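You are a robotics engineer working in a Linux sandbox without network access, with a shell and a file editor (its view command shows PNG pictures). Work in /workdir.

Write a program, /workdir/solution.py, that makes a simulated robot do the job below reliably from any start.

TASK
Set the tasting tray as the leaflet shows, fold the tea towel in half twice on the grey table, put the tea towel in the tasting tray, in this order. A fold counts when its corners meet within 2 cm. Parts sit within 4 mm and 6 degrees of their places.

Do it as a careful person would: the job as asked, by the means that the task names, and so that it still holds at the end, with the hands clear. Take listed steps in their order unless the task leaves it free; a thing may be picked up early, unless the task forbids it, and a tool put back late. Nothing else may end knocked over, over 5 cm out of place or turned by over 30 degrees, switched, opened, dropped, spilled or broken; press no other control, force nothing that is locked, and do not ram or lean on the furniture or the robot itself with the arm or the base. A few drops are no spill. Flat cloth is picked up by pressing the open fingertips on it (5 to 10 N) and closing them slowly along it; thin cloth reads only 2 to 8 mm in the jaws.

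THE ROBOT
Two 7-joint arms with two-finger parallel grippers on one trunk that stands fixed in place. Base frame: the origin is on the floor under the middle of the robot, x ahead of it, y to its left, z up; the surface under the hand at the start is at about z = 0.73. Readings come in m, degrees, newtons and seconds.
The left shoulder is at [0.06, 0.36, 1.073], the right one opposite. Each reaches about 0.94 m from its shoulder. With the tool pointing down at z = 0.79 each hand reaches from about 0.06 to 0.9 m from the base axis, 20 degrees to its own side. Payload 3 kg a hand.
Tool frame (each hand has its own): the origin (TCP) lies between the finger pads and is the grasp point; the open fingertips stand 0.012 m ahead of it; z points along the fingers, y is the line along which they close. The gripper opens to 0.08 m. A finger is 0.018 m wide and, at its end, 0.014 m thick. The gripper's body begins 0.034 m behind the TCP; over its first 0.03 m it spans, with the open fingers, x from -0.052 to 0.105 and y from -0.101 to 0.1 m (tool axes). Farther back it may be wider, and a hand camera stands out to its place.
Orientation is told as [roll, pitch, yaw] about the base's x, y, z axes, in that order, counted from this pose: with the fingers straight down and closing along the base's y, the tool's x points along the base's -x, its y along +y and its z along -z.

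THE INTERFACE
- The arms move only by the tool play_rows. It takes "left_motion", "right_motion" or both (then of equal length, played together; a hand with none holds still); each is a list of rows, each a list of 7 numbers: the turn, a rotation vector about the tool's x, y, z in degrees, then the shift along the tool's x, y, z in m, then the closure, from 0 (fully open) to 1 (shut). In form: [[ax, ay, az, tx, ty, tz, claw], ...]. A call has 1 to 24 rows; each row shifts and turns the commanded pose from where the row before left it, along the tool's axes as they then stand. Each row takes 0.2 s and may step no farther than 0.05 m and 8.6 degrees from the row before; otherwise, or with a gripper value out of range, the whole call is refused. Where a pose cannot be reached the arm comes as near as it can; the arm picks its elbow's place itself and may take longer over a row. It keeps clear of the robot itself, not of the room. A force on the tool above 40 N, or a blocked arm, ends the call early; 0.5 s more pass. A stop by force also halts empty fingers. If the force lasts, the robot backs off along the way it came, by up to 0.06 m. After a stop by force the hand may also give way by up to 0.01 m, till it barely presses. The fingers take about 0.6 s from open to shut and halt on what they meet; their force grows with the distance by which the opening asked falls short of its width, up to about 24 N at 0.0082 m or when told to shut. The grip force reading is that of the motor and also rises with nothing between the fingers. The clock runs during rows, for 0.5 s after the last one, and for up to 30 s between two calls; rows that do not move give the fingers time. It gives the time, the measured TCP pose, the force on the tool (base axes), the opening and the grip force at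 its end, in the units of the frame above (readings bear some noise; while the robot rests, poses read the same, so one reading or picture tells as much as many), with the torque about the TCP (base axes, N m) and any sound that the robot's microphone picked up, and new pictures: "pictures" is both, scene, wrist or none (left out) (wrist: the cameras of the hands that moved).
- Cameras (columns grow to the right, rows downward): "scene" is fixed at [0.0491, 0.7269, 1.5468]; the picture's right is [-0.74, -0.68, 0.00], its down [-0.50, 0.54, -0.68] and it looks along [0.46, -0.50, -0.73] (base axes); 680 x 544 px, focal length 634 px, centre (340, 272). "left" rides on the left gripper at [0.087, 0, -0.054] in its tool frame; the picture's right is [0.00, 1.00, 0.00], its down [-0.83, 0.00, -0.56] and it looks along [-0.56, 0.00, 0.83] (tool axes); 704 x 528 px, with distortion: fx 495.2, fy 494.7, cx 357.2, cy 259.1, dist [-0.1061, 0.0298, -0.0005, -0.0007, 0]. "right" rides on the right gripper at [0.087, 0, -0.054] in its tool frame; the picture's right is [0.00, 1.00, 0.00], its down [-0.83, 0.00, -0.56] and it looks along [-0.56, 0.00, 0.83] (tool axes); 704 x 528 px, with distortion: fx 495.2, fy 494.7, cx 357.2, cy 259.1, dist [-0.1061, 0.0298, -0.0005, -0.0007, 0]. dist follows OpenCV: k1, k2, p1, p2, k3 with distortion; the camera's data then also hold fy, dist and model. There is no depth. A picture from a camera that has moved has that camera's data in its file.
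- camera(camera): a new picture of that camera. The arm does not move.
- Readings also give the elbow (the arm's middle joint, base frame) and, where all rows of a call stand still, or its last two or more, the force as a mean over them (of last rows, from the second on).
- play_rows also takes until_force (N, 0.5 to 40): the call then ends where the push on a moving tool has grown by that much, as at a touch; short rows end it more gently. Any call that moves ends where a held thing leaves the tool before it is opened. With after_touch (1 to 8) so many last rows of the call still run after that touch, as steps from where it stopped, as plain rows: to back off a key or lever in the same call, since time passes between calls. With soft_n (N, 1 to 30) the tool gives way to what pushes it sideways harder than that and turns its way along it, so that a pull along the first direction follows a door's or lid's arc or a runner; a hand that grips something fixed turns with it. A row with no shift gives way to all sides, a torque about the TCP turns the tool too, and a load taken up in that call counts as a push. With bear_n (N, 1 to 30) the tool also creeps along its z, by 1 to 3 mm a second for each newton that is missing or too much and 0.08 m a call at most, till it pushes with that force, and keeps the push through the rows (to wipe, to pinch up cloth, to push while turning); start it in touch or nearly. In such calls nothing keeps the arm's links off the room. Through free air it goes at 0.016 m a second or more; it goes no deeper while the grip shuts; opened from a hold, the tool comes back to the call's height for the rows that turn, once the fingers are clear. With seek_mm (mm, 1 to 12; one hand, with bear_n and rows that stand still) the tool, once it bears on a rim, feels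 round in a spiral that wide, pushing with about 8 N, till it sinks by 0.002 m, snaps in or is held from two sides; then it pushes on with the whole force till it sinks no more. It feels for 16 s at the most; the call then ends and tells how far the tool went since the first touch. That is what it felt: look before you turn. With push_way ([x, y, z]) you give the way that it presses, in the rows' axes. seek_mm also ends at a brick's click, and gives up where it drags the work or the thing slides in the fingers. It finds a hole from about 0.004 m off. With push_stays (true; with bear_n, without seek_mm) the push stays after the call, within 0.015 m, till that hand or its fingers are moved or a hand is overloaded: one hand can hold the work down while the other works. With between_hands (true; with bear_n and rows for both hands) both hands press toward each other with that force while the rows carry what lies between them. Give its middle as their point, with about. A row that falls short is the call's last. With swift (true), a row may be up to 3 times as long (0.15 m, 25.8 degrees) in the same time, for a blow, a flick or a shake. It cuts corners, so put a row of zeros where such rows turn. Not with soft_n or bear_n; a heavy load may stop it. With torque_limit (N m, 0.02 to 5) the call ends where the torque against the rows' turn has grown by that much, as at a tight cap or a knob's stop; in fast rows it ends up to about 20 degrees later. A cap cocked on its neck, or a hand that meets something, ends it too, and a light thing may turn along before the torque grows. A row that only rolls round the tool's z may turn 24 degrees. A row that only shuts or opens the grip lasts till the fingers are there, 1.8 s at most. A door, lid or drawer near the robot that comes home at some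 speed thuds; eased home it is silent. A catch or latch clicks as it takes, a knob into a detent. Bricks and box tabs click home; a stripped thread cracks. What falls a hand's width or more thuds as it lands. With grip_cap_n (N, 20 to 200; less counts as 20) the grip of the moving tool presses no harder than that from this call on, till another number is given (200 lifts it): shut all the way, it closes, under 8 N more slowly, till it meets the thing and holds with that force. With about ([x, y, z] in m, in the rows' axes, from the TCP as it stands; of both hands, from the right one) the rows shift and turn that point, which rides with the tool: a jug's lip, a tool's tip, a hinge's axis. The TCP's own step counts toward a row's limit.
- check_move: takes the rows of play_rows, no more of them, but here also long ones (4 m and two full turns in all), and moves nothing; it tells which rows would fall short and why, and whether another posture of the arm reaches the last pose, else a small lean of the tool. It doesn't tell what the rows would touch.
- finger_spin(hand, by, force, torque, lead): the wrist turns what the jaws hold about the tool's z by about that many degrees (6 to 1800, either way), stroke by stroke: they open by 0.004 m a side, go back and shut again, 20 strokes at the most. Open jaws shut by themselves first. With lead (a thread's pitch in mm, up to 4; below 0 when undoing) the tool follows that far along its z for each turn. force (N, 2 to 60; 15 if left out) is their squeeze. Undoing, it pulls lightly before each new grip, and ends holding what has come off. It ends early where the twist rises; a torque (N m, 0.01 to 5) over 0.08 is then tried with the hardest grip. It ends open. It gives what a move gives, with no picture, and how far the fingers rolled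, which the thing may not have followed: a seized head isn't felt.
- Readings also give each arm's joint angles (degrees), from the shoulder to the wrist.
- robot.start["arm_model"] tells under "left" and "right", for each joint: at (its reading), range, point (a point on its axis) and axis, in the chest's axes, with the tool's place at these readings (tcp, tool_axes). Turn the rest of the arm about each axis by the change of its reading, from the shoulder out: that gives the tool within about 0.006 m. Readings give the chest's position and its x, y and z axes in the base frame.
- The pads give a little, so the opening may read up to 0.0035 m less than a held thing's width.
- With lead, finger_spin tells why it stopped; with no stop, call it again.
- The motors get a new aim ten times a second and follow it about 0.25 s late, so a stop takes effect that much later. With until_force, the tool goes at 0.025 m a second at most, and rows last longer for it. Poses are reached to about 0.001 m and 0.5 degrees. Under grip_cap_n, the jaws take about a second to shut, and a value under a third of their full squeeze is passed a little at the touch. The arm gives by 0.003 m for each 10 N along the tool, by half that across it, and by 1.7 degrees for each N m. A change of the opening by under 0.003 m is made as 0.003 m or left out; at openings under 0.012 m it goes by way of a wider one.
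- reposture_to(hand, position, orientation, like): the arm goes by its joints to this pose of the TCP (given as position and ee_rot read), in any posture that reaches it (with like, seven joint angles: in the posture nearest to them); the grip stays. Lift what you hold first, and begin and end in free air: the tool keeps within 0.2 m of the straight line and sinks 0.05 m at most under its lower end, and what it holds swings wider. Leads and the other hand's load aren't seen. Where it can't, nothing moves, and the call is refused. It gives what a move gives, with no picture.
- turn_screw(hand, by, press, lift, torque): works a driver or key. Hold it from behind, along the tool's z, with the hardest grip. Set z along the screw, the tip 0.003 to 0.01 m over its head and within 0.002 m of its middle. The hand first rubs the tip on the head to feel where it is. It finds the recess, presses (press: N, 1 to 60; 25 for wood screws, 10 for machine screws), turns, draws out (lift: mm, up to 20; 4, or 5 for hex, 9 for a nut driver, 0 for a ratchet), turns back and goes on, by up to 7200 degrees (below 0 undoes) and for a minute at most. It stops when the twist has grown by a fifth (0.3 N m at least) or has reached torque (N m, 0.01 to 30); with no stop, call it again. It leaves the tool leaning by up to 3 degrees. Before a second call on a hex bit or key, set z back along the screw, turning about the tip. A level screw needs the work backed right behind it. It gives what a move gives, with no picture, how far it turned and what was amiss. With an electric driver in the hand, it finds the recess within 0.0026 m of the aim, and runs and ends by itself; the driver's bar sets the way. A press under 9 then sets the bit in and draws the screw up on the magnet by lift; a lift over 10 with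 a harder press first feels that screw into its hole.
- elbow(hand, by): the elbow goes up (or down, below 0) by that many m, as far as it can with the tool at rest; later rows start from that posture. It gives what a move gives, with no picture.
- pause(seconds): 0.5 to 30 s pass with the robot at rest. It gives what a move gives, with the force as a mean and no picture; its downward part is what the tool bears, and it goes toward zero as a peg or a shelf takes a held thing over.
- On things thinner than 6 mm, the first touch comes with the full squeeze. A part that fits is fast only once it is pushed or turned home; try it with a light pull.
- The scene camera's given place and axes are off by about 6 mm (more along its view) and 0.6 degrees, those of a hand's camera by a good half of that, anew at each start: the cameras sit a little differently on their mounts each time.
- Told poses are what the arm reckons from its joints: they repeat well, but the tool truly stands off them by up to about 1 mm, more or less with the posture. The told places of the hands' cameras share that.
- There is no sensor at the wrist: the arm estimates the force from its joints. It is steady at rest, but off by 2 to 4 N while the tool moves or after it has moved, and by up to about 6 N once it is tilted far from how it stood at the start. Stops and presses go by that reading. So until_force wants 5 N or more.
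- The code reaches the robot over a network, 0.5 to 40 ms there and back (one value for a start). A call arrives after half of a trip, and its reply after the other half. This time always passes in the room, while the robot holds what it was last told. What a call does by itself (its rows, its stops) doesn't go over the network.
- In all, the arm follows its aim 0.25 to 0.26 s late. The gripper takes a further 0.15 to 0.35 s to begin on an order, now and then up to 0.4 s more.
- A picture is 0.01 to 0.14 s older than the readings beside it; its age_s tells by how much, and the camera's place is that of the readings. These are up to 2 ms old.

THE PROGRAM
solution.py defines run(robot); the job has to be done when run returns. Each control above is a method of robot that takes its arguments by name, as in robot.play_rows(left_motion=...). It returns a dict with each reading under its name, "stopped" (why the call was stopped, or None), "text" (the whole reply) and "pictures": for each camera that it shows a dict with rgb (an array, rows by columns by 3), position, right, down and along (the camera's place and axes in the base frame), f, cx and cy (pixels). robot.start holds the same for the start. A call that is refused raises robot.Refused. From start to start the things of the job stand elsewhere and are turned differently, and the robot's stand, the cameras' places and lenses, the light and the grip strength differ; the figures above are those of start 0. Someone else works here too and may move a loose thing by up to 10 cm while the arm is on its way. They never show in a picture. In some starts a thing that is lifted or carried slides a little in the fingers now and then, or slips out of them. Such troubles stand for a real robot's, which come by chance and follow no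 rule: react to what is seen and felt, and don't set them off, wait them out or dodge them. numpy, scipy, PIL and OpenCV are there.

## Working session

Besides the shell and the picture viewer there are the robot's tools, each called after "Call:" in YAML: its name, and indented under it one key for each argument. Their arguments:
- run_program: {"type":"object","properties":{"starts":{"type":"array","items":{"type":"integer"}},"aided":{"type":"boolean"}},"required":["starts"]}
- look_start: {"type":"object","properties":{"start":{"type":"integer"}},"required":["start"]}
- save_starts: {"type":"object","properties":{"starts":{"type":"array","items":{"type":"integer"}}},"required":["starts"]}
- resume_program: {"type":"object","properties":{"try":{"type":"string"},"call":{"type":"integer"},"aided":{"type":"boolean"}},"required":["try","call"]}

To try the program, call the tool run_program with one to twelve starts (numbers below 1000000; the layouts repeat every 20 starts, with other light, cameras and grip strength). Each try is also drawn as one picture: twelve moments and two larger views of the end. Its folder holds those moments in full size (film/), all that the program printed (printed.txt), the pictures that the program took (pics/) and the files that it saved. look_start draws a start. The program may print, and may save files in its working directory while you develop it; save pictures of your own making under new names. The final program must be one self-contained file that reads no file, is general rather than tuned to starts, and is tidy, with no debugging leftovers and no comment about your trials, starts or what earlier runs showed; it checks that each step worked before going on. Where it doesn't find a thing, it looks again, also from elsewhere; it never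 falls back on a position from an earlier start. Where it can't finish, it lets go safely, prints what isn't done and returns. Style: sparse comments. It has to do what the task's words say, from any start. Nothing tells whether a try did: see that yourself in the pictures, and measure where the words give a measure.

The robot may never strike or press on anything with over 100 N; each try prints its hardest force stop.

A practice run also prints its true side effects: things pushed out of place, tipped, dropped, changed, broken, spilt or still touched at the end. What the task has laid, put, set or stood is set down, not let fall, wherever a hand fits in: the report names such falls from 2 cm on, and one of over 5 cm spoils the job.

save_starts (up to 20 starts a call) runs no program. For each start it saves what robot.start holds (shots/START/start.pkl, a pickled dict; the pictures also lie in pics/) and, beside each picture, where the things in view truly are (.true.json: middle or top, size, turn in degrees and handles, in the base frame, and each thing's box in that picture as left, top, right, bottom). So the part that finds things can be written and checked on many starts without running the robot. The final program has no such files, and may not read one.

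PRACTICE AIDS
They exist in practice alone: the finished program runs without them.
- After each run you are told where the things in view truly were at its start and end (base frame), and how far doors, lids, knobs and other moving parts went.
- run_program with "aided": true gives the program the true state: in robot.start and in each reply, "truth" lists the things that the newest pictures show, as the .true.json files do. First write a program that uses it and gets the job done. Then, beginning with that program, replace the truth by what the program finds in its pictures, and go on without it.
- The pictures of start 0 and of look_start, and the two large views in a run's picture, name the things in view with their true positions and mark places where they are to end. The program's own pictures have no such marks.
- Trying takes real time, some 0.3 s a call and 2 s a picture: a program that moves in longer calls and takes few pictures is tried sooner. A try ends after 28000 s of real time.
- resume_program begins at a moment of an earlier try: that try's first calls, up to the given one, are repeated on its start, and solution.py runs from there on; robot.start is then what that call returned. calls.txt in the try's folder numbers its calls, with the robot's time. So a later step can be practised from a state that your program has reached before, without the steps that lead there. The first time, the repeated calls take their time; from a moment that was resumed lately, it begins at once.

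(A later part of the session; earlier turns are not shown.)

View /workdir/view/a.png

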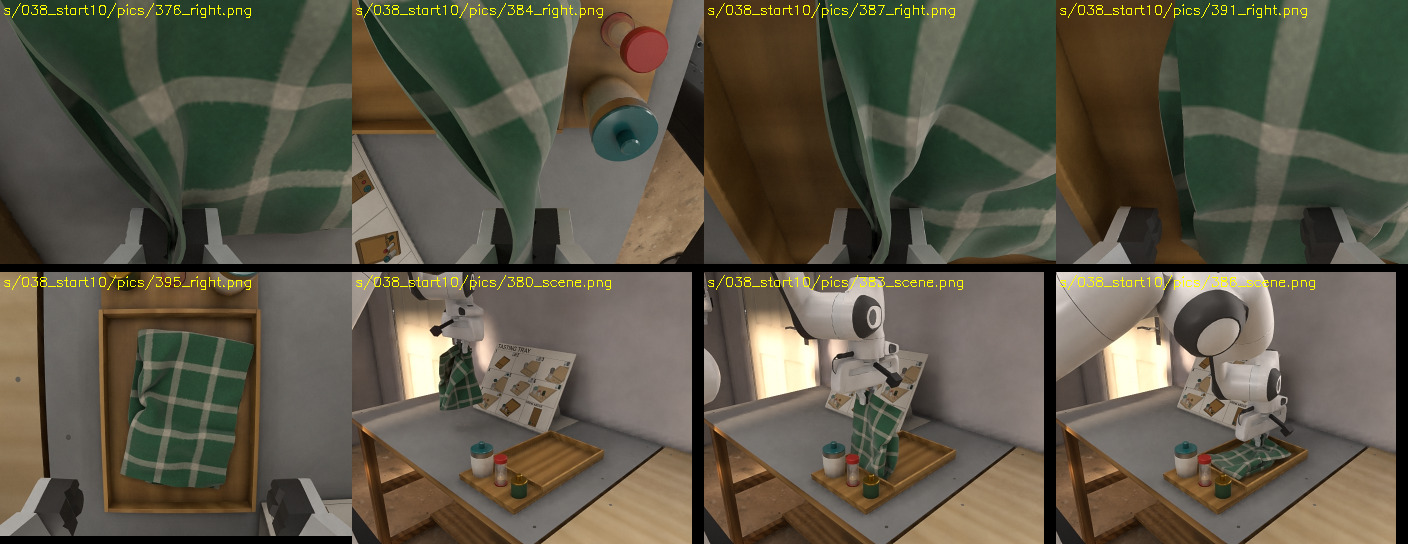

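```bash
cd /workdir; ls; ls src dev; cat mk; wc -l src/*
```

```text
__pycache__
bak
dev
mk
pics
runs
shots
solution.py
src
start0
view
dev:
core.py
crop.py
dbg.py
e1.py
e2.py
e3.py
e4.py
e5.py
e6.py
ed.py
lib.py
load.py
m.py
mkstates.py
mont.py
pics.py
r1.py
res.sh
show.sh
states.py
t1.py
t2.py
t3.py
t4.py
t5.py
vis0.py
x1.py
xa.py
xc.py

src:
00_head.py
10_view.py
20_parts.py
30_arms.py
40_tray.py
#!/bin/bash
# usage: ./mk [extra files]  -> solution.py ; lib.py holds the sources without extras
cd /workdir; cat src/*.py > dev/lib.py; cat src/*.py "$@" > solution.py; python3 -m py_compile solution.py
   74 src/00_head.py
  147 src/10_view.py
  261 src/20_parts.py
  275 src/30_arms.py
  360 src/40_tray.py
 1117 total
```

```bash
cd /workdir; cat src/00_head.py src/10_view.py src/30_arms.py
```

```text
"""Set the tasting tray, fold the tea towel in half twice and put it in the tray."""
from dataclasses import dataclass

import cv2
import numpy as np
from scipy import ndimage
from scipy.optimize import least_squares
from scipy.spatial.transform import Rotation

TABLE = 0.73
HANDS = ("left", "right")
SHOULDER = {"left": np.array([0.06, 0.36, 1.073]), "right": np.array([0.06, -0.36, 1.073])}
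PARK = {"left": np.array([0.42, 0.45, 1.1]), "right": np.array([0.42, -0.42, 1.1])}
LENS = np.array([0.087, 0.0, -0.054])
LENS_AXIS = np.array([-0.56, 0.0, 0.83])
UP = np.array([0.0, 0.0, 1.0])


class Trouble(Exception):
    """A step did not work; it may be tried again."""


def unit(v):
    v = np.asarray(v, float)
    return v / max(np.linalg.norm(v), 1e-9)


def dist(a, b):
    return float(np.linalg.norm(np.asarray(a)[:2] - np.asarray(b)[:2]))


def at(xy, height=0.0):
    """The point at this height over the table."""
    return np.array([xy[0], xy[1], TABLE + height])


def heading(v):
    return float(np.degrees(np.arctan2(v[1], v[0])))


def way(degrees):
    return np.array([np.cos(np.radians(degrees)), np.sin(np.radians(degrees))])


def wrap(degrees):
    return (degrees + 180) % 360 - 180


def spin(degrees):
    return Rotation.from_euler("z", degrees, degrees=True).as_matrix()


def tool(yaw=0.0, pitch=0.0, roll=0.0):
    return Rotation.from_euler("xyz", [roll, pitch, yaw], degrees=True).as_matrix() @ np.diag([-1.0, 1.0, -1.0])


def frame(point, axes):
    return np.r_[np.c_[axes, point], [[0, 0, 0, 1]]]


def carried(matrix, points):
    return points @ matrix[:3, :3].T + matrix[:3, 3]


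def ramp(value, low, high):
    return np.clip((value - low) / (high - low), 0, 1)


def block(x, y, z, step=0.008):
    """Points that fill a box."""
    axes = [np.linspace(a, b, int(np.ceil(abs(b - a) / step)) + 1) for a, b in (x, y, z)]
    return np.stack(np.meshgrid(*axes), -1).reshape(-1, 3)


# ---------------------------------------------------------------- pictures

def sample(image, uv):
    shape = uv.shape[:-1]
    flat = uv.reshape(-1, 2).astype(np.float32)
    grid = np.pad(flat, ((0, -len(flat) % 1024), (0, 0))).reshape(-1, 1024, 2)
    out = cv2.remap(image, grid, None, cv2.INTER_LINEAR, borderMode=cv2.BORDER_REPLICATE)
    return out.reshape(-1, *image.shape[2:])[:len(flat)].reshape(shape + image.shape[2:])


def camera_frame(picture):
    axes = np.array([picture["right"], picture["down"], picture["along"]], float).T
    return frame(np.array(picture["position"], float), Rotation.from_matrix(axes).as_matrix())


class View:
    """A hand camera's picture. `lens` is the camera's told frame on the tool; `mount` corrects it (shift, turn)."""

    def __init__(self, picture, lens, width, mount):
        told = camera_frame(picture)
        self.hand = told @ np.linalg.inv(lens)
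        self.told_place, self.told_axes, self.mount = told[:3, 3], told[:3, :3], mount
        self.rgb = picture["rgb"].astype(np.float32)
        self.focal = np.array([picture["f"], picture.get("fy", picture["f"])])
        self.centre = np.array([picture["cx"], picture["cy"]])
        self.warp = np.array(picture.get("dist", np.zeros(5)), float)
        self.log = np.log(cv2.GaussianBlur(self.rgb, (0, 0), 0.8) + 8)
        self.free = np.zeros(self.rgb.shape[:2], np.float32)
        self.free[2:-2, 2:-2] = 1
        for side in (-1, 1):
            pad = block((-0.012, 0.012), (width / 2 - 0.003, width / 2 + 0.018), (-0.008, 0.015), 1)
            root = block((-0.014, 0.014), (width / 2 + 0.004, width / 2 + 0.03), (-0.02, -0.012), 1)
            corners = self.project(carried(self.hand, np.r_[pad, root] * [1, side, 1]), True)
            cv2.fillConvexPoly(self.free, cv2.convexHull(corners.astype(np.int32)), 0)

    def pose(self, mount=None):
        mount = self.mount if mount is None else mount
        return (self.told_place + self.told_axes @ mount[:3],
                self.told_axes @ Rotation.from_rotvec(mount[3:]).as_matrix())

    @property
    def place(self):
        return self.pose()[0]

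    def project(self, points, far_off=False):
        place, axes = self.pose()
        q = (points - place) @ axes
        depth = np.maximum(q[..., 2], 1e-4)
        x, y = q[..., 0] / depth, q[..., 1] / depth
        r2 = x * x + y * y
        k1, k2, p1, p2, k3 = self.warp
        gain = 1 + r2 * (k1 + r2 * (k2 + r2 * k3))
        uv = np.stack([x * gain + 2 * p1 * x * y + p2 * (r2 + 2 * x * x),
                       y * gain + p1 * (r2 + 2 * y * y) + 2 * p2 * x * y], -1) * self.focal + self.centre
        return np.clip(uv, -2e3, 3e3) if far_off else np.where(r2[..., None] < 2, uv, -50.0)

    def sees(self, points):
        return sample(self.free, self.project(points)) > 0.99

    def rays(self, uv):
        matrix = np.array([[self.focal[0], 0, self.centre[0]], [0, self.focal[1], self.centre[1]], [0, 0, 1]])
        flat = cv2.undistortPoints(np.asarray(uv, float).reshape(-1, 1, 2), matrix, self.warp).reshape(-1, 2)
        return np.c_[flat, np.ones(len(flat))] @ self.pose()[1].T

    def chart(self, grid, height=0.0):
        """The picture laid on a level plane, and where it is valid."""
        points = grid.points(height)
        uv = self.project(points)
        fineness = grid.cell * self.focal[0] / np.linalg.norm(points.mean((0, 1)) - self.place)
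        return sample(cv2.GaussianBlur(self.rgb, (0, 0), max(0.5, 0.4 * fineness)), uv), sample(self.free, uv) > 0.99


class Grid:
    """A level raster; rows run along x and columns along y."""

    def __init__(self, low, high, cell):
        self.low, self.cell = np.array(low[:2], float), cell
        self.shape = tuple(int(n) + 1 for n in (np.array(high[:2]) - self.low) / cell)

    @classmethod
    def around(cls, middle, reach, cell):
        return cls(np.array(middle[:2]) - reach, np.array(middle[:2]) + reach, cell)

    def points(self, height=0.0):
        xy = self.xy(np.moveaxis(np.indices(self.shape), 0, -1))
        return np.dstack([xy, np.full(self.shape, TABLE + height)])

    def xy(self, index):
        return self.low + np.asarray(index) * self.cell

    def index(self, xy):
        return (np.asarray(xy)[..., :2] - self.low) / self.cell

    def read(self, image, xy):
        return sample(image.astype(np.float32), self.index(xy)[..., ::-1])


def blur(image, sigma):
    return cv2.GaussianBlur(image.astype(np.float32), (0, 0), sigma)


def slopes(image):
    return cv2.Sobel(image, -1, 0, 1, scale=0.125), cv2.Sobel(image, -1, 1, 0, scale=0.125)


def edge_field(log, valid, spread):
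    """Edge direction as a doubled angle, of length near 1 on a clear edge."""
    a, b = slopes(log)
    aa, bb, ab = (blur(v.sum(2), spread) for v in (a * a, b * b, a * b))
    floor = 2.5 * np.median((aa + bb)[valid]) + 3e-4 if valid.any() else 1.0
    gain = cv2.erode(valid.astype(np.float32), np.ones((5, 5))) / (aa + bb + floor)
    return ((aa - bb) * gain).astype(np.float32), (2 * ab * gain).astype(np.float32)


def hues(rgb):
    """Red against green and blue against green, as log ratios."""
    log = np.log(rgb + 4)
    return log[..., 0] - log[..., 1], log[..., 2] - log[..., 1]


def ring_score(field, radii, cell):
    """For each cell, the share of these circles round it that runs along edges."""
    size = int(max(radii) / cell) + 3
    i, j = np.mgrid[-size:size + 1, -size:size + 1]
    r, angle = np.hypot(i, j), 2 * np.arctan2(j, i)
    band = sum(np.exp(-0.5 * ((r - radius / cell) / 0.6) ** 2) for radius in radii)
    band /= band.sum()
    return sum(cv2.filter2D(f, -1, (band * k).astype(np.float32), borderType=cv2.BORDER_CONSTANT)
               for f, k in zip(field, (np.cos(angle), np.sin(angle))))


def ring_mean(image, inner, outer, cell):
    size = int(outer / cell) + 1
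    r = np.hypot(*np.mgrid[-size:size + 1, -size:size + 1]) * cell
    band = ((r >= inner) & (r <= outer)).astype(np.float32)
    return cv2.filter2D(image.astype(np.float32), -1, band / band.sum())


def peaks(score, apart, count):
    score, found = score.copy(), []
    for _ in range(count):
        i, j = np.unravel_index(score.argmax(), score.shape)
        found.append((float(score[i, j]), (i, j)))
        cv2.circle(score, (int(j), int(i)), int(apart), -1, -1)
    return found


# ---------------------------------------------------------------- the arms

def hand_points(width):
    """The hand with its camera, in the tool's axes."""
    tip = block((-0.009, 0.009), (width / 2, width / 2 + 0.014), (-0.005, 0.012))
    root = block((-0.012, 0.012), (width / 2 + 0.008, width / 2 + 0.026), (-0.034, -0.014))
    return np.r_[tip, root, tip * [1, -1, 1], root * [1, -1, 1],
                 block((-0.026, 0.026), (-0.103, 0.103), (-0.034, -0.034)),
                 block((-0.03, 0.03), (-0.103, 0.103), (-0.11, -0.07), 0.04),
                 block((-0.053, -0.026), (-0.019, 0.019), (-0.08, -0.043), 0.013),
                 block((0.072, 0.112), (-0.016, 0.016), (-0.08, -0.044), 0.014),
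                 block((0.03, 0.07), (0, 0), (-0.07, -0.07), 0.02),
                 block((-0.05, 0.05), (-0.05, 0.05), (-0.26, -0.11), 0.05)]


def strain(hand, point, axes):
    """0 where the arm stands easily, over 1 where it cannot stand."""
    reach = point - 0.207 * axes[:, 2] - SHOULDER[hand]
    outward = unit(reach - axes[:, 2] * (reach @ axes[:, 2]))
    span = np.linalg.norm(reach - 0.088 * outward)
    twist = np.degrees(np.arctan2(np.cross(-axes[:, 0], outward) @ axes[:, 2], -axes[:, 0] @ outward))
    inward = twist if hand == "right" else -twist
    return max(0.0, (0.29 - span) / 0.075, (span - 0.64) / 0.07, (-inward - 85) / 28, (inward - 120) / 50)


def between(a, b, t):
    turn = Rotation.from_matrix(a[1].T @ b[1]).as_rotvec()
    return a[0] + (b[0] - a[0]) * t, a[1] @ Rotation.from_rotvec(turn * t).as_matrix()


class Arms:
    def __init__(self, robot):
        self.robot, self.now = robot, robot.start
        self.opening = {h: 0.08 if self.width(h) > 0.07 else 0.0 for h in HANDS}
        self.mount = {h: np.zeros(6) for h in HANDS}
        self.lens = {h: np.linalg.inv(frame(*self.pose(h))) @ camera_frame(self.now["pictures"][h]) for h in HANDS}

    def point(self, hand):
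        return np.array(self.now[hand + "_position"], float)

    def axes(self, hand):
        roll, pitch, yaw = self.now[hand + "_ee_rot"]
        return tool(yaw, pitch, roll)

    def pose(self, hand):
        return self.point(hand), self.axes(hand)

    def width(self, hand):
        return self.now[hand + "_gripper_width"]

    def force(self, hand):
        return np.array(self.now[hand + "_contact_force"], float)

    def look(self, hand):
        picture = self.robot.camera(camera=hand)["pictures"][hand]
        return View(picture, self.lens[hand], self.width(hand), self.mount[hand])

    def play(self, rows, **options):
        """Play rows for each hand; returns why they stopped early, if they did."""
        for k in range(0, len(next(iter(rows.values()))), 24):
            motions = {hand + "_motion": some[k:k + 24] for hand, some in rows.items()}
            self.now = self.robot.play_rows(pictures="none", **motions, **options)
            if self.now["stopped"]:
                return self.now["stopped"]
        return None

    def follow(self, paths, step=0.04, **options):
        """Lead each hand through its (point, axes) poses, in step with the other."""
        last = {hand: self.pose(hand) for hand in paths}
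        rows = {hand: [] for hand in paths}
        for goals in zip(*paths.values()):
            legs = {hand: (last[hand], (np.asarray(p, float), axes)) for hand, (p, axes) in zip(paths, goals)}
            count = int(np.ceil(max(max(np.linalg.norm(b[0] - a[0]) / step, 1e-3,
                                        np.degrees(Rotation.from_matrix(a[1].T @ b[1]).magnitude()) / 8)
                                    for a, b in legs.values())))
            for hand, leg in legs.items():
                for k in range(count):
                    (p, axes), (q, turned) = between(*leg, k / count), between(*leg, (k + 1) / count)
                    turn = Rotation.from_matrix(axes.T @ turned).as_rotvec(degrees=True)
                    rows[hand].append([*turn.tolist(), *((q - p) @ axes).tolist(), 1 - self.opening[hand] / 0.08])
                last[hand] = leg[1]
        return self.play(rows, **options)

    def move(self, hand, point, axes=None, step=0.04, **options):
        return self.follow({hand: [(point, self.axes(hand) if axes is None else axes)]}, step, **options)

    def shift(self, hands, by, step=0.04, **options):
        return self.follow({h: [(self.point(h) + by, self.axes(h))] for h in hands}, step, **options)

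    def settle(self, hand, point, axes, step=0.02):
        for _ in range(3):
            stopped = self.move(hand, point, axes, step)
            if stopped or np.linalg.norm(self.point(hand) - point) < 0.0007:
                return stopped
        return None

    def grip(self, hands, opening, rows=1, **options):
        steps = {}
        for hand in hands:
            widths = np.linspace(min(self.width(hand), 0.08), opening, rows + 1)[1:]
            steps[hand] = [[0.0] * 6 + [float(np.clip(1 - w / 0.08, 0, 1))] for w in widths]
            self.opening[hand] = opening
        return self.play(steps, **options)

    def wait(self, seconds):
        self.now = self.robot.pause(seconds=seconds)

    def untangle(self, hand):
        """Near its limits an arm swings the elbow out and keeps it there; bring it back in free air."""
        joints = self.now[hand + "_joint angles"]
        if abs(joints[2]) > 60 or abs(joints[0]) > 90:
            try:
                self.now = self.robot.reposture_to(hand=hand, position=PARK[hand].tolist(), orientation=[0, 0, 0],
                                                   like=[0, -20, 0, 140, 0, 60, 0])
            except self.robot.Refused:
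                pass


class Bench:
    """What is known of the table, and how to move over it."""

    def __init__(self, robot):
        self.arms = Arms(robot)
        self.tray = None
        self.near_edge = None
        self.leaflet = None
        self.loose = {}
        self.seated = []

    def foot_of(self, part):
        return at(self.tray.pocket(part.pocket), part.seat) if part in self.seated else self.loose.get(part)

    def leaflet_x(self, y):
        return self.leaflet[0] + self.leaflet[1] * y

    def room(self, points, without=()):
        """The least gap between these points and the things on the table."""
        height, gaps = points[:, 2] - TABLE, [np.ones(len(points))]
        for part in LEAFLET_ORDER:
            foot = self.foot_of(part)
            if foot is not None and part not in without:
                gaps.append(np.maximum(np.linalg.norm(points[:, :2] - foot[:2], axis=1) - part.radius,
                                       points[:, 2] - foot[2] - part.height))
        if self.tray and "tray" not in without:
            local = self.tray.local(points)
            gaps.append(np.maximum(self.tray.gap(points), height - np.where(local[:, 0] > 0.04, WALL, DECK)))
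        if self.leaflet and self.tray:
            before = (self.leaflet_x(points[:, 1]) + 0.5 * height - points[:, 0]) * 0.89 - 0.004
            gaps.append(np.max([before, height - 0.27, 0.11 - self.tray.local(points)[:, 1]], axis=0))
        return float(np.min(gaps))

    def travel(self, hand, point, axes, load=None, without=(), margin=0.012, step=0.04):
        """Go up, across and down, as low as clears everything; it ends higher if there is no room."""
        arms = self.arms
        body = hand_points(max(arms.width(hand), arms.opening[hand]))
        body = body if load is None else np.r_[body, load]
        point = np.array(point, float)
        while self.room(body @ axes.T + point, without) < min(margin, 0.008) and point[2] < 1.12:
            point[2] += 0.004
        start, goal = arms.pose(hand), (point, axes)
        detours = [0.0] if load is None or dist(start[0], point) < 0.1 else [0.0, 0.05, 0.1]
        sideways = np.cross(UP, unit((point - start[0]) * [1, 1, 0])) * np.sign(start[0][1] - point[1])
        long_way = abs(heading(-start[1][:, 0]) - heading(-axes[:, 0])) > 180

        def route(level, detour):
            a, b = ((np.r_[p[:2], max(p[2], level)], r) for p, r in (start, goal))
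            if long_way:
                return [a, ((a[0] + b[0]) / 2, tool()), b]
            return [a] + [(p + detour * sideways, r) for p, r in (between(a, b, t) for t in (0.3, 0.8)) if detour] + [b]

        def clear(poses):
            for a, b in zip(poses, poses[1:]):
                turn = np.degrees(Rotation.from_matrix(a[1].T @ b[1]).magnitude())
                for t in np.linspace(0, 1, int(max(dist(a[0], b[0]) / 0.012, turn / 6)) + 2):
                    p, r = between(a, b, t)
                    if self.room(body @ r.T + p, without) <= margin:
                        return False
            return True

        routes = (route(level, d) for level in np.arange(min(start[0][2], point[2]), 1.12, 0.01) for d in detours)
        path = next(filter(clear, routes), route(1.12, 0.0))
        path = ([path[0]] * 2 if path[0][0][2] > start[0][2] + 0.002 else []) + path[1:]
        path += [path[-1], goal] if path[-1][0][2] > point[2] + 0.002 else []
        stopped = arms.follow({hand: path}, step)
        if stopped or np.linalg.norm(arms.point(hand) - point) > 0.012:
            raise Trouble(f"the {hand} hand did not arrive ({stopped})")

    def park(self, hand):
        self.travel(hand, PARK[hand], tool())
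        self.arms.untangle(hand)

    def viewpoint(self, hand, target, distance, yaw=0.0, pitch=30.0):
        """A pose with the target in the middle of the hand's picture."""
        def cost(pose, change):
            tight = ramp(self.room(hand_points(0.08) @ pose[1].T + pose[0]), 0.03, 0.0)
            return change + 3 * strain(hand, *pose) ** 2 + 9 * tight

        options = []
        for turn in (0, -20, 20):
            for lean in range(-15, 56, 5):
                axes = tool(yaw + turn, lean)
                pose = (target - axes @ (LENS + distance * LENS_AXIS), axes)
                options.append((cost(pose, abs(lean - pitch) / 30 + abs(turn) / 30), pose))
        return min(options, key=lambda o: o[0])[1]

    def look_at(self, hand, target, distance, yaw=0.0, pitch=30.0):
        self.arms.opening[hand] = 0.08
        self.travel(hand, *self.viewpoint(hand, target, distance, yaw, pitch), margin=0.025, step=0.048)
        return self.arms.look(hand)

    def find_tray(self):
        places = [(0.5, -0.33), (0.42, -0.42), (0.62, -0.3), (0.4, -0.15), (0.6, -0.55), (0.55, 0.0), (0.45, -0.65)]
        for xy in ([self.tray.row] if self.tray else []) + places:
            view = self.look_at("right", at(xy), 0.48)
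            score, tray = spot_tray(view, Grid.around(xy, 0.36, 0.001), self.seated)
            note("tray", round(score, 2), tray)
            if score > 0.5:
                self.tray = tray
                return view
        raise Trouble("the tray was not found")

    def note_borders(self, view):
        low = self.tray.spot(0, 0.12) - [0.22, 0]
        edge, leaflet = spot_borders(view, Grid(low, low + [0.7, 0.55], 0.001))
        self.near_edge, self.leaflet = edge or self.near_edge, leaflet or self.leaflet

    def calibrate(self, hand, views, marks_in, layout, slack):
        """Fit the camera's offset on its mount; marks_in(view) gives the points of the layout that a view shows."""
        mount = self.arms.mount[hand]
        counts = {}
        for depth in (0.0, -0.005, 0.005, -0.01, 0.01):
            mount[:] = [0, 0, depth, 0, 0, 0]
            counts[depth] = sum(len(marks_in(view)) for view in views)
            if counts[depth] >= 2.5 * len(views):
                break
        mount[2] = max(counts, key=counts.get)
        for _ in range(2):
            marks = [marks_in(view) for view in views]
            if sum(len(m) > 1 for m in marks) < len(views) - 1:
                return False
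            fitted, misfit = fit_mount(list(zip(views, marks)), mount, layout, slack)
            note("mount", hand, np.round(fitted * 1e3, 1), round(misfit, 2), [len(m) for m in marks], counts)
            if misfit > 1.5:
                return False
            mount[:] = fitted
        return True

    def calibrate_right(self):
        """On the tray's pockets."""
        for _ in range(3):
            views = [self.find_tray()]
            views += [self.look_at("right", at(self.tray.row, DECK), distance, yaw, 15)
                      for yaw, distance in ((75, 0.24), (-75, 0.24), (0, 0.2))]
            layout = {k: at(self.tray.pocket(k), DECK) for k in range(3)}
            if self.calibrate("right", views, lambda view: fit_pockets(view, self.tray)[1], layout, 0.05):
                self.tray = fit_pockets(views[-1], self.tray)[0] or self.tray
                return
        raise Trouble("the views of the tray do not agree")

    def calibrate_left(self):
        """On the loose parts, whose places the right hand's camera has given."""
        self.park("right")
        known = {part: foot + UP * part.face[0][0] for part, foot in self.loose.items()}
        target = np.mean(sorted(known.values(), key=lambda p: dist(p, SHOULDER["left"]))[:3], axis=0)
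        views = [self.look_at("left", target, distance, yaw, 15) for yaw, distance in ((0, 0.42), (-100, 0.27), (-30, 0.25))]

        def marks_in(view):
            feet = {part: fit_part(view, part, foot) for part, foot in self.loose.items() if view.sees(known[part])}
            return {part: foot + UP * part.face[0][0] for part, foot in feet.items()
                    if foot is not None and dist(foot, known[part]) < 0.025}

        self.calibrate("left", views, marks_in, known, 0.002)
        self.park("left")
```

```bash
cd /workdir; cat src/20_parts.py
```

```text
# ---------------------------------------------------------------- the parts and the tray

DECK, FLOOR, WALL = 0.016, 0.006, 0.028
# Pockets, from the cup's to the caddy's: (place along their row, radius).
POCKETS = ((0.066, 0.0272), (-0.008, 0.0165), (-0.072, 0.020))


def is_red(r, b):
    return ramp(r, 0.4, 0.7) * ramp(b, -0.7, -0.45)


def is_teal(r, b):
    return ramp(-r, 0.15, 0.35) * ramp(b, -0.22, -0.1)


def is_brass(r, b):
    return ramp(-b, 0.65, 0.95) * ramp(r, 0.0, 0.12)


def is_green(r, b):
    return ramp(-r, 0.03, 0.15) * ramp(-b, 0.12, 0.25)


def is_grey(r, b):
    return ramp(np.hypot(r, b), 0.3, 0.18)


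@dataclass(frozen=True)
class Part:
    """A round part. Heights count from its foot; a circle is (height, radius)."""
    name: str
    colour: object
    height: float
    radius: float
    face: tuple      # circles seen whole from above
    sides: tuple     # circles of which only the near arc shows
    grip: float      # width where it is gripped
    tips: float      # how low the fingertips may reach
    pocket: int
    under: object    # the part that it rests on, if any
    seat: float      # its foot over the table when in place
    entry: float     # its foot over the table when it meets the rim


CUP = Part("cup", is_grey, 0.066, 0.0296, ((0.066, 0.0296), (0.066, 0.0261)), ((0.001, 0.0258),),
           0.058, 0.041, 0, None, FLOOR, DECK)
BASKET = Part("basket", is_grey, 0.055, 0.0296, ((0.055, 0.0296), (0.055, 0.026)), ((0.0405, 0.0296), (0.001, 0.0208)),
              0.058, 0.0422, 0, CUP, 0.030, 0.072)
CUP_LID = Part("cup lid", is_teal, 0.026, 0.0295, ((0.0095, 0.0294), (0.026, 0.0078)), (),
               0.015, 0.012, 0, BASKET, 0.078, 0.085)
TIMER = Part("sand timer", is_red, 0.084, 0.016, ((0.082, 0.0158),), ((0.072, 0.0157), (0.001, 0.0155)),
             0.031, 0.064, 1, None, FLOOR, DECK)
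CADDY = Part("caddy", is_green, 0.046, 0.0195, ((0.046, 0.0195), (0.046, 0.0168)), ((0.0005, 0.019),),
             0.0386, 0.026, 2, None, FLOOR, DECK)
CADDY_LID = Part("caddy lid", is_brass, 0.024, 0.0196, ((0.008, 0.0196), (0.024, 0.0058)), (),
                 0.013, 0.011, 2, CADDY, 0.045, 0.052)
LEAFLET_ORDER = (CUP, BASKET, CUP_LID, TIMER, CADDY, CADDY_LID)


@dataclass
class Tray:
    row: np.ndarray   # middle of the row of pockets
    yaw: float

    def spot(self, ahead, left):
        return self.row + ahead * way(self.yaw) + left * way(self.yaw + 90)

    def pocket(self, k):
        return self.spot(0, POCKETS[k][0])

    def local(self, points):
        return (np.asarray(points)[..., :2] - self.row) @ np.array([way(self.yaw), way(self.yaw + 90)]).T

    def gap(self, points):
        """Level distance from its outline, below 0 inside."""
        q = np.abs(self.local(points) - [0.137, 0]) - [0.185, 0.105]
        return np.linalg.norm(np.maximum(q, 0), axis=-1) + np.minimum(q.max(-1), 0)


def part_score(view, part, grid, foot=0.0):
    height, radius = part.face[0]
    rgb, valid = view.chart(grid, foot + height)
    ring = ring_score(edge_field(np.log(rgb + 8), valid, 0.8), [r for h, r in part.face if h == height], grid.cell)
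    tint = part.colour(*hues(blur(rgb, 1))) * valid
    return np.maximum(ring, 0) * ramp(ring_mean(tint, 0, radius - 0.001, grid.cell), 0.25, 0.7)


def spot_part(view, part, grid, foot=0.0, count=3):
    """Likely places of a standing part, best first: (score, xy)."""
    return [(s, grid.xy(k)) for s, k in peaks(part_score(view, part, grid, foot), part.radius / grid.cell, count)]


def spot_tray(view, grid, seated=()):
    """The tray by its three pockets, or by the parts that sit in them: (score, tray)."""
    rgb, valid = view.chart(grid, DECK)
    field = edge_field(np.log(rgb + 8), valid, 0.8)
    r, b = hues(rgb)
    wood = ramp(r, 0.08, 0.18) * ramp(-b, 0.25, 0.4)
    rings = [np.maximum(ring_score(field, [radius], grid.cell), 0) * ring_mean(wood, radius, radius + 0.008, grid.cell)
             for _, radius in POCKETS]
    for k, part in {part.pocket: part for part in seated}.items():
        rings[k] = np.maximum(rings[k], part_score(view, part, grid, part.seat))
    best = (0.0, None)
    yaws = np.arange(-180, 180, 0.5)
    along = np.stack([way(y + 90) for y in yaws])
    near = [blur(cv2.dilate(ring.astype(np.float32), np.ones((5, 5))), 1.5) for ring in rings]
    for score, index in peaks(rings[0], 0.02 / grid.cell, 4):
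        rows = grid.xy(index) - POCKETS[0][0] * along
        total = np.cbrt(score * np.prod([grid.read(near[k], rows + POCKETS[k][0] * along) for k in (1, 2)], axis=0))
        k = total.argmax()
        if total[k] > best[0]:
            best = (float(total[k]), Tray(rows[k], float(yaws[k])))
    return best


def outline(circles, towards=None, arc=180, count=64):
    """Points and tangents of circles round the z axis, within `arc` degrees of a heading."""
    angle = np.radians((towards or 0) + np.linspace(-arc, arc, int(count * arc / 180) + 8, endpoint=False))
    radial = np.c_[np.cos(angle), np.sin(angle), 0 * angle]
    points = [radial * r + UP * h for h, r in circles]
    return np.reshape(points, (-1, 3)), np.tile(np.cross(UP, radial), (len(circles), 1))


def posed(points, pose):
    """A pose is the foot's place and a rotation vector."""
    return Rotation.from_rotvec(pose[3:]).apply(points) + pose[:3]


def fit_outline(view, points, tangents, place, start, slack, held=False):
    """Fit an outline to the edges. place(parameters) gives its pose; returns the parameters and the share that fits."""
    start, slack = np.array(start, float), np.array(slack, float)
    values, share = start, 0.0
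    for reach in (0.002, 0.0012, 0.0008):
        pose = place(values)
        uv = view.project(posed(points, pose))
        along = view.project(posed(points + 0.0005 * tangents, pose)) - uv
        normal = along[:, ::-1] * [1, -1] / (np.linalg.norm(along, axis=1)[:, None] + 1e-9)
        span = max(reach * view.focal[0] / np.linalg.norm(pose[:3] - view.place), 2.0)
        steps = np.linspace(-span, span, 25)
        profile = sample(view.log, uv[:, None] + normal[:, None] * steps[:, None])
        slope = np.linalg.norm(np.gradient(profile, steps, axis=1), axis=2)
        k = (slope * np.exp(-0.25 * (steps / span) ** 2)).argmax(1)
        shown = (uv > 2).all(1) & (uv < np.array(view.free.shape[::-1]) - 3).all(1)
        if not held:
            shown &= sample(view.free, uv) > 0.99
        good = shown & (k > 0) & (k < 24) & (slope.max(1) > 0.025)
        if good.sum() < 12:
            return values, 0.0
        edge = (uv + normal * steps[k][:, None])[good]

        def misfit(v):
            off = ((view.project(posed(points[good], place(v))) - edge) * normal[good]).sum(1)
            return np.r_[off / 0.6, (v - start) / slack]

        fit = least_squares(misfit, values, loss="soft_l1", x_scale=slack, max_nfev=15)
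        values = fit.x
        share = (np.abs(fit.fun[:good.sum()]) < 2.5).sum() / max(shown.sum(), 0.6 * len(points))
    return values, float(share)


def fit_level(view, circles, foot, sides=(), give=1e-5):
    """Refine the foot of something round and upright; `give` is how far its height may be off."""
    whole, near = outline(circles), outline(sides, heading(view.place - foot), 55)
    points, tangents = (np.r_[a, b] for a, b in zip(whole, near))
    return fit_outline(view, points, tangents, lambda v: np.r_[v, 0, 0, 0], foot, [0.01, 0.01, give])


def fit_pockets(view, tray):
    """The tray as this picture shows it, and the middles of the pockets that were seen."""
    _, guess = max((spot_tray(view, Grid.around(tray.row, 0.16, 0.001)), (0.45, tray)), key=lambda s: s[0])
    seen = {}
    for k, (_, radius) in enumerate(POCKETS):
        if view.sees(at(guess.pocket(k), DECK)):
            foot, share = fit_level(view, [(DECK, radius)], at(guess.pocket(k)))
            if share > 0.6:
                seen[k] = foot + UP * DECK
    if len(seen) < 2:
        return None, seen
    first, last = min(seen), max(seen)
    yaw = heading(seen[first] - seen[last]) - 90
    return Tray(np.mean([p[:2] - POCKETS[k][0] * way(yaw + 90) for k, p in seen.items()], 0), yaw), seen


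def fit_part(view, part, foot, reach=0.045):
    """The foot of the part near this place and at its height, or None."""
    score, xy = spot_part(view, part, Grid.around(foot, reach, 0.0007), foot[2] - TABLE, 1)[0]
    found, share = fit_level(view, part.face, np.r_[xy, foot[2]], give=0.003)
    ray = found + UP * part.face[0][0] - view.place
    return found + ray * (foot[2] - found[2]) / ray[2] if score > 0.22 and share > 0.5 else None


def whiteness(view, part, foot):
    """How much lighter the part's rim is than the grey round it, as a log ratio."""
    grid = Grid.around(foot, 0.07, 0.001)
    rgb, valid = view.chart(grid, foot[2] - TABLE + part.height)
    light, r = np.log(rgb.mean(2) + 4), np.linalg.norm(grid.points()[..., :2] - foot[:2], axis=2)
    table = (r > 0.036) & valid & (is_grey(*hues(rgb)) > 0.5)
    return np.median(light[np.abs(r - 0.0278) < 0.001]) - np.median(light[table]) if table.any() else 1.0


def locate(views, part, foot):
    """The foot of a standing part from two views, its height included, or None."""
    rise = UP * part.face[0][0]
    for reach in (0.045, 0.035):
        feet = [fit_part(view, part, foot, reach) for view in views]
        if any(f is None for f in feet):
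            return None
        rays = [unit(f + rise - view.place) for f, view in zip(feet, views)]
        across = [np.eye(3) - np.outer(ray, ray) for ray in rays]
        foot = np.linalg.solve(sum(across), sum(a @ view.place for a, view in zip(across, views))) - rise
    return foot if TABLE - 0.004 < foot[2] < TABLE + 0.1 else None


def fit_mount(sightings, mount, layout, slack):
    """The camera's offset on its mount that makes the views agree on a rigid layout of marks, placed within `slack`."""
    bearings = [(view, key, (p - view.place) @ view.pose()[1]) for view, seen in sightings for key, p in seen.items()]
    middle = np.mean(list(layout.values()), axis=0)

    def misfit(v):
        errors = []
        for view, key, bearing in bearings:
            place, axes = view.pose(v[:6])
            q = (spin(np.degrees(v[8])) @ (layout[key] - middle) + middle + [v[6], v[7], 0] - place) @ axes
            errors.append((q[:2] - bearing[:2] * q[2] / bearing[2]) / (0.0002 + 0.0007 * q[2]))
        return np.r_[np.ravel(errors), v[:3] / 0.004, v[3:6] / 0.007, v[6:8] / slack, v[8] / (5 * slack)]

    fit = least_squares(misfit, np.r_[mount, 0, 0, 0], loss="soft_l1", x_scale=1e-3)
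    return fit.x[:6], float(np.median(np.abs(fit.fun[:2 * len(bearings)])))


def straight_edge(evidence, grid, least):
    """The best line running about along y: (x at y = 0, slope), or None."""
    rows, columns = np.nonzero(evidence > 0.1)
    xy, weight = grid.xy(np.c_[rows, columns]), evidence[rows, columns] * grid.cell
    best = (least, None)
    for slope in np.tan(np.radians(np.arange(-30, 30.1, 0.4))):
        bins = np.round((xy[:, 0] - slope * xy[:, 1] + 1) / grid.cell).astype(int)
        votes = np.convolve(np.bincount(bins, weight, 3), np.ones(3), "same")
        if votes.max() > best[0]:
            best = (votes.max(), (votes.argmax() * grid.cell - 1, slope))
    return best[1]


def spot_borders(view, grid):
    """The table's near edge and the leaflet's foot."""
    rgb, valid = view.chart(grid)
    log, valid = np.log(rgb + 8), cv2.erode(valid.astype(np.uint8), np.ones((15, 5)))
    step = slopes(log)[0]
    crest = np.linalg.norm(step, axis=2)
    crest = ramp(crest, 0.03, 0.07) * (crest >= ndimage.maximum_filter1d(crest, 5, axis=0)) * valid
    soft = blur(log, 1.2)
    before, after, well_before = (np.roll(soft, n, 0) for n in (4, -4, 7))
    grey_before, grey_after = (is_grey(*hues(np.exp(v) - 8)) for v in (before, after))
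    paler = ramp(after.mean(2) - np.maximum(before, well_before).mean(2), 0.08, 0.2)
    plain = np.roll(ramp(blur(np.linalg.norm(slopes(soft), axis=0).mean(2), 6), 0.012, 0.007), -25, 0)
    edge = straight_edge(crest * grey_after * plain * ramp(np.linalg.norm(after - before, axis=2), 0.1, 0.2), grid, 0.12)
    x, y, _ = np.moveaxis(grid.points(), -1, 0)
    behind = x > edge[0] + edge[1] * y + 0.15 if edge else True
    return edge, straight_edge(crest * grey_before * grey_after * paler * behind, grid, 0.14)
```

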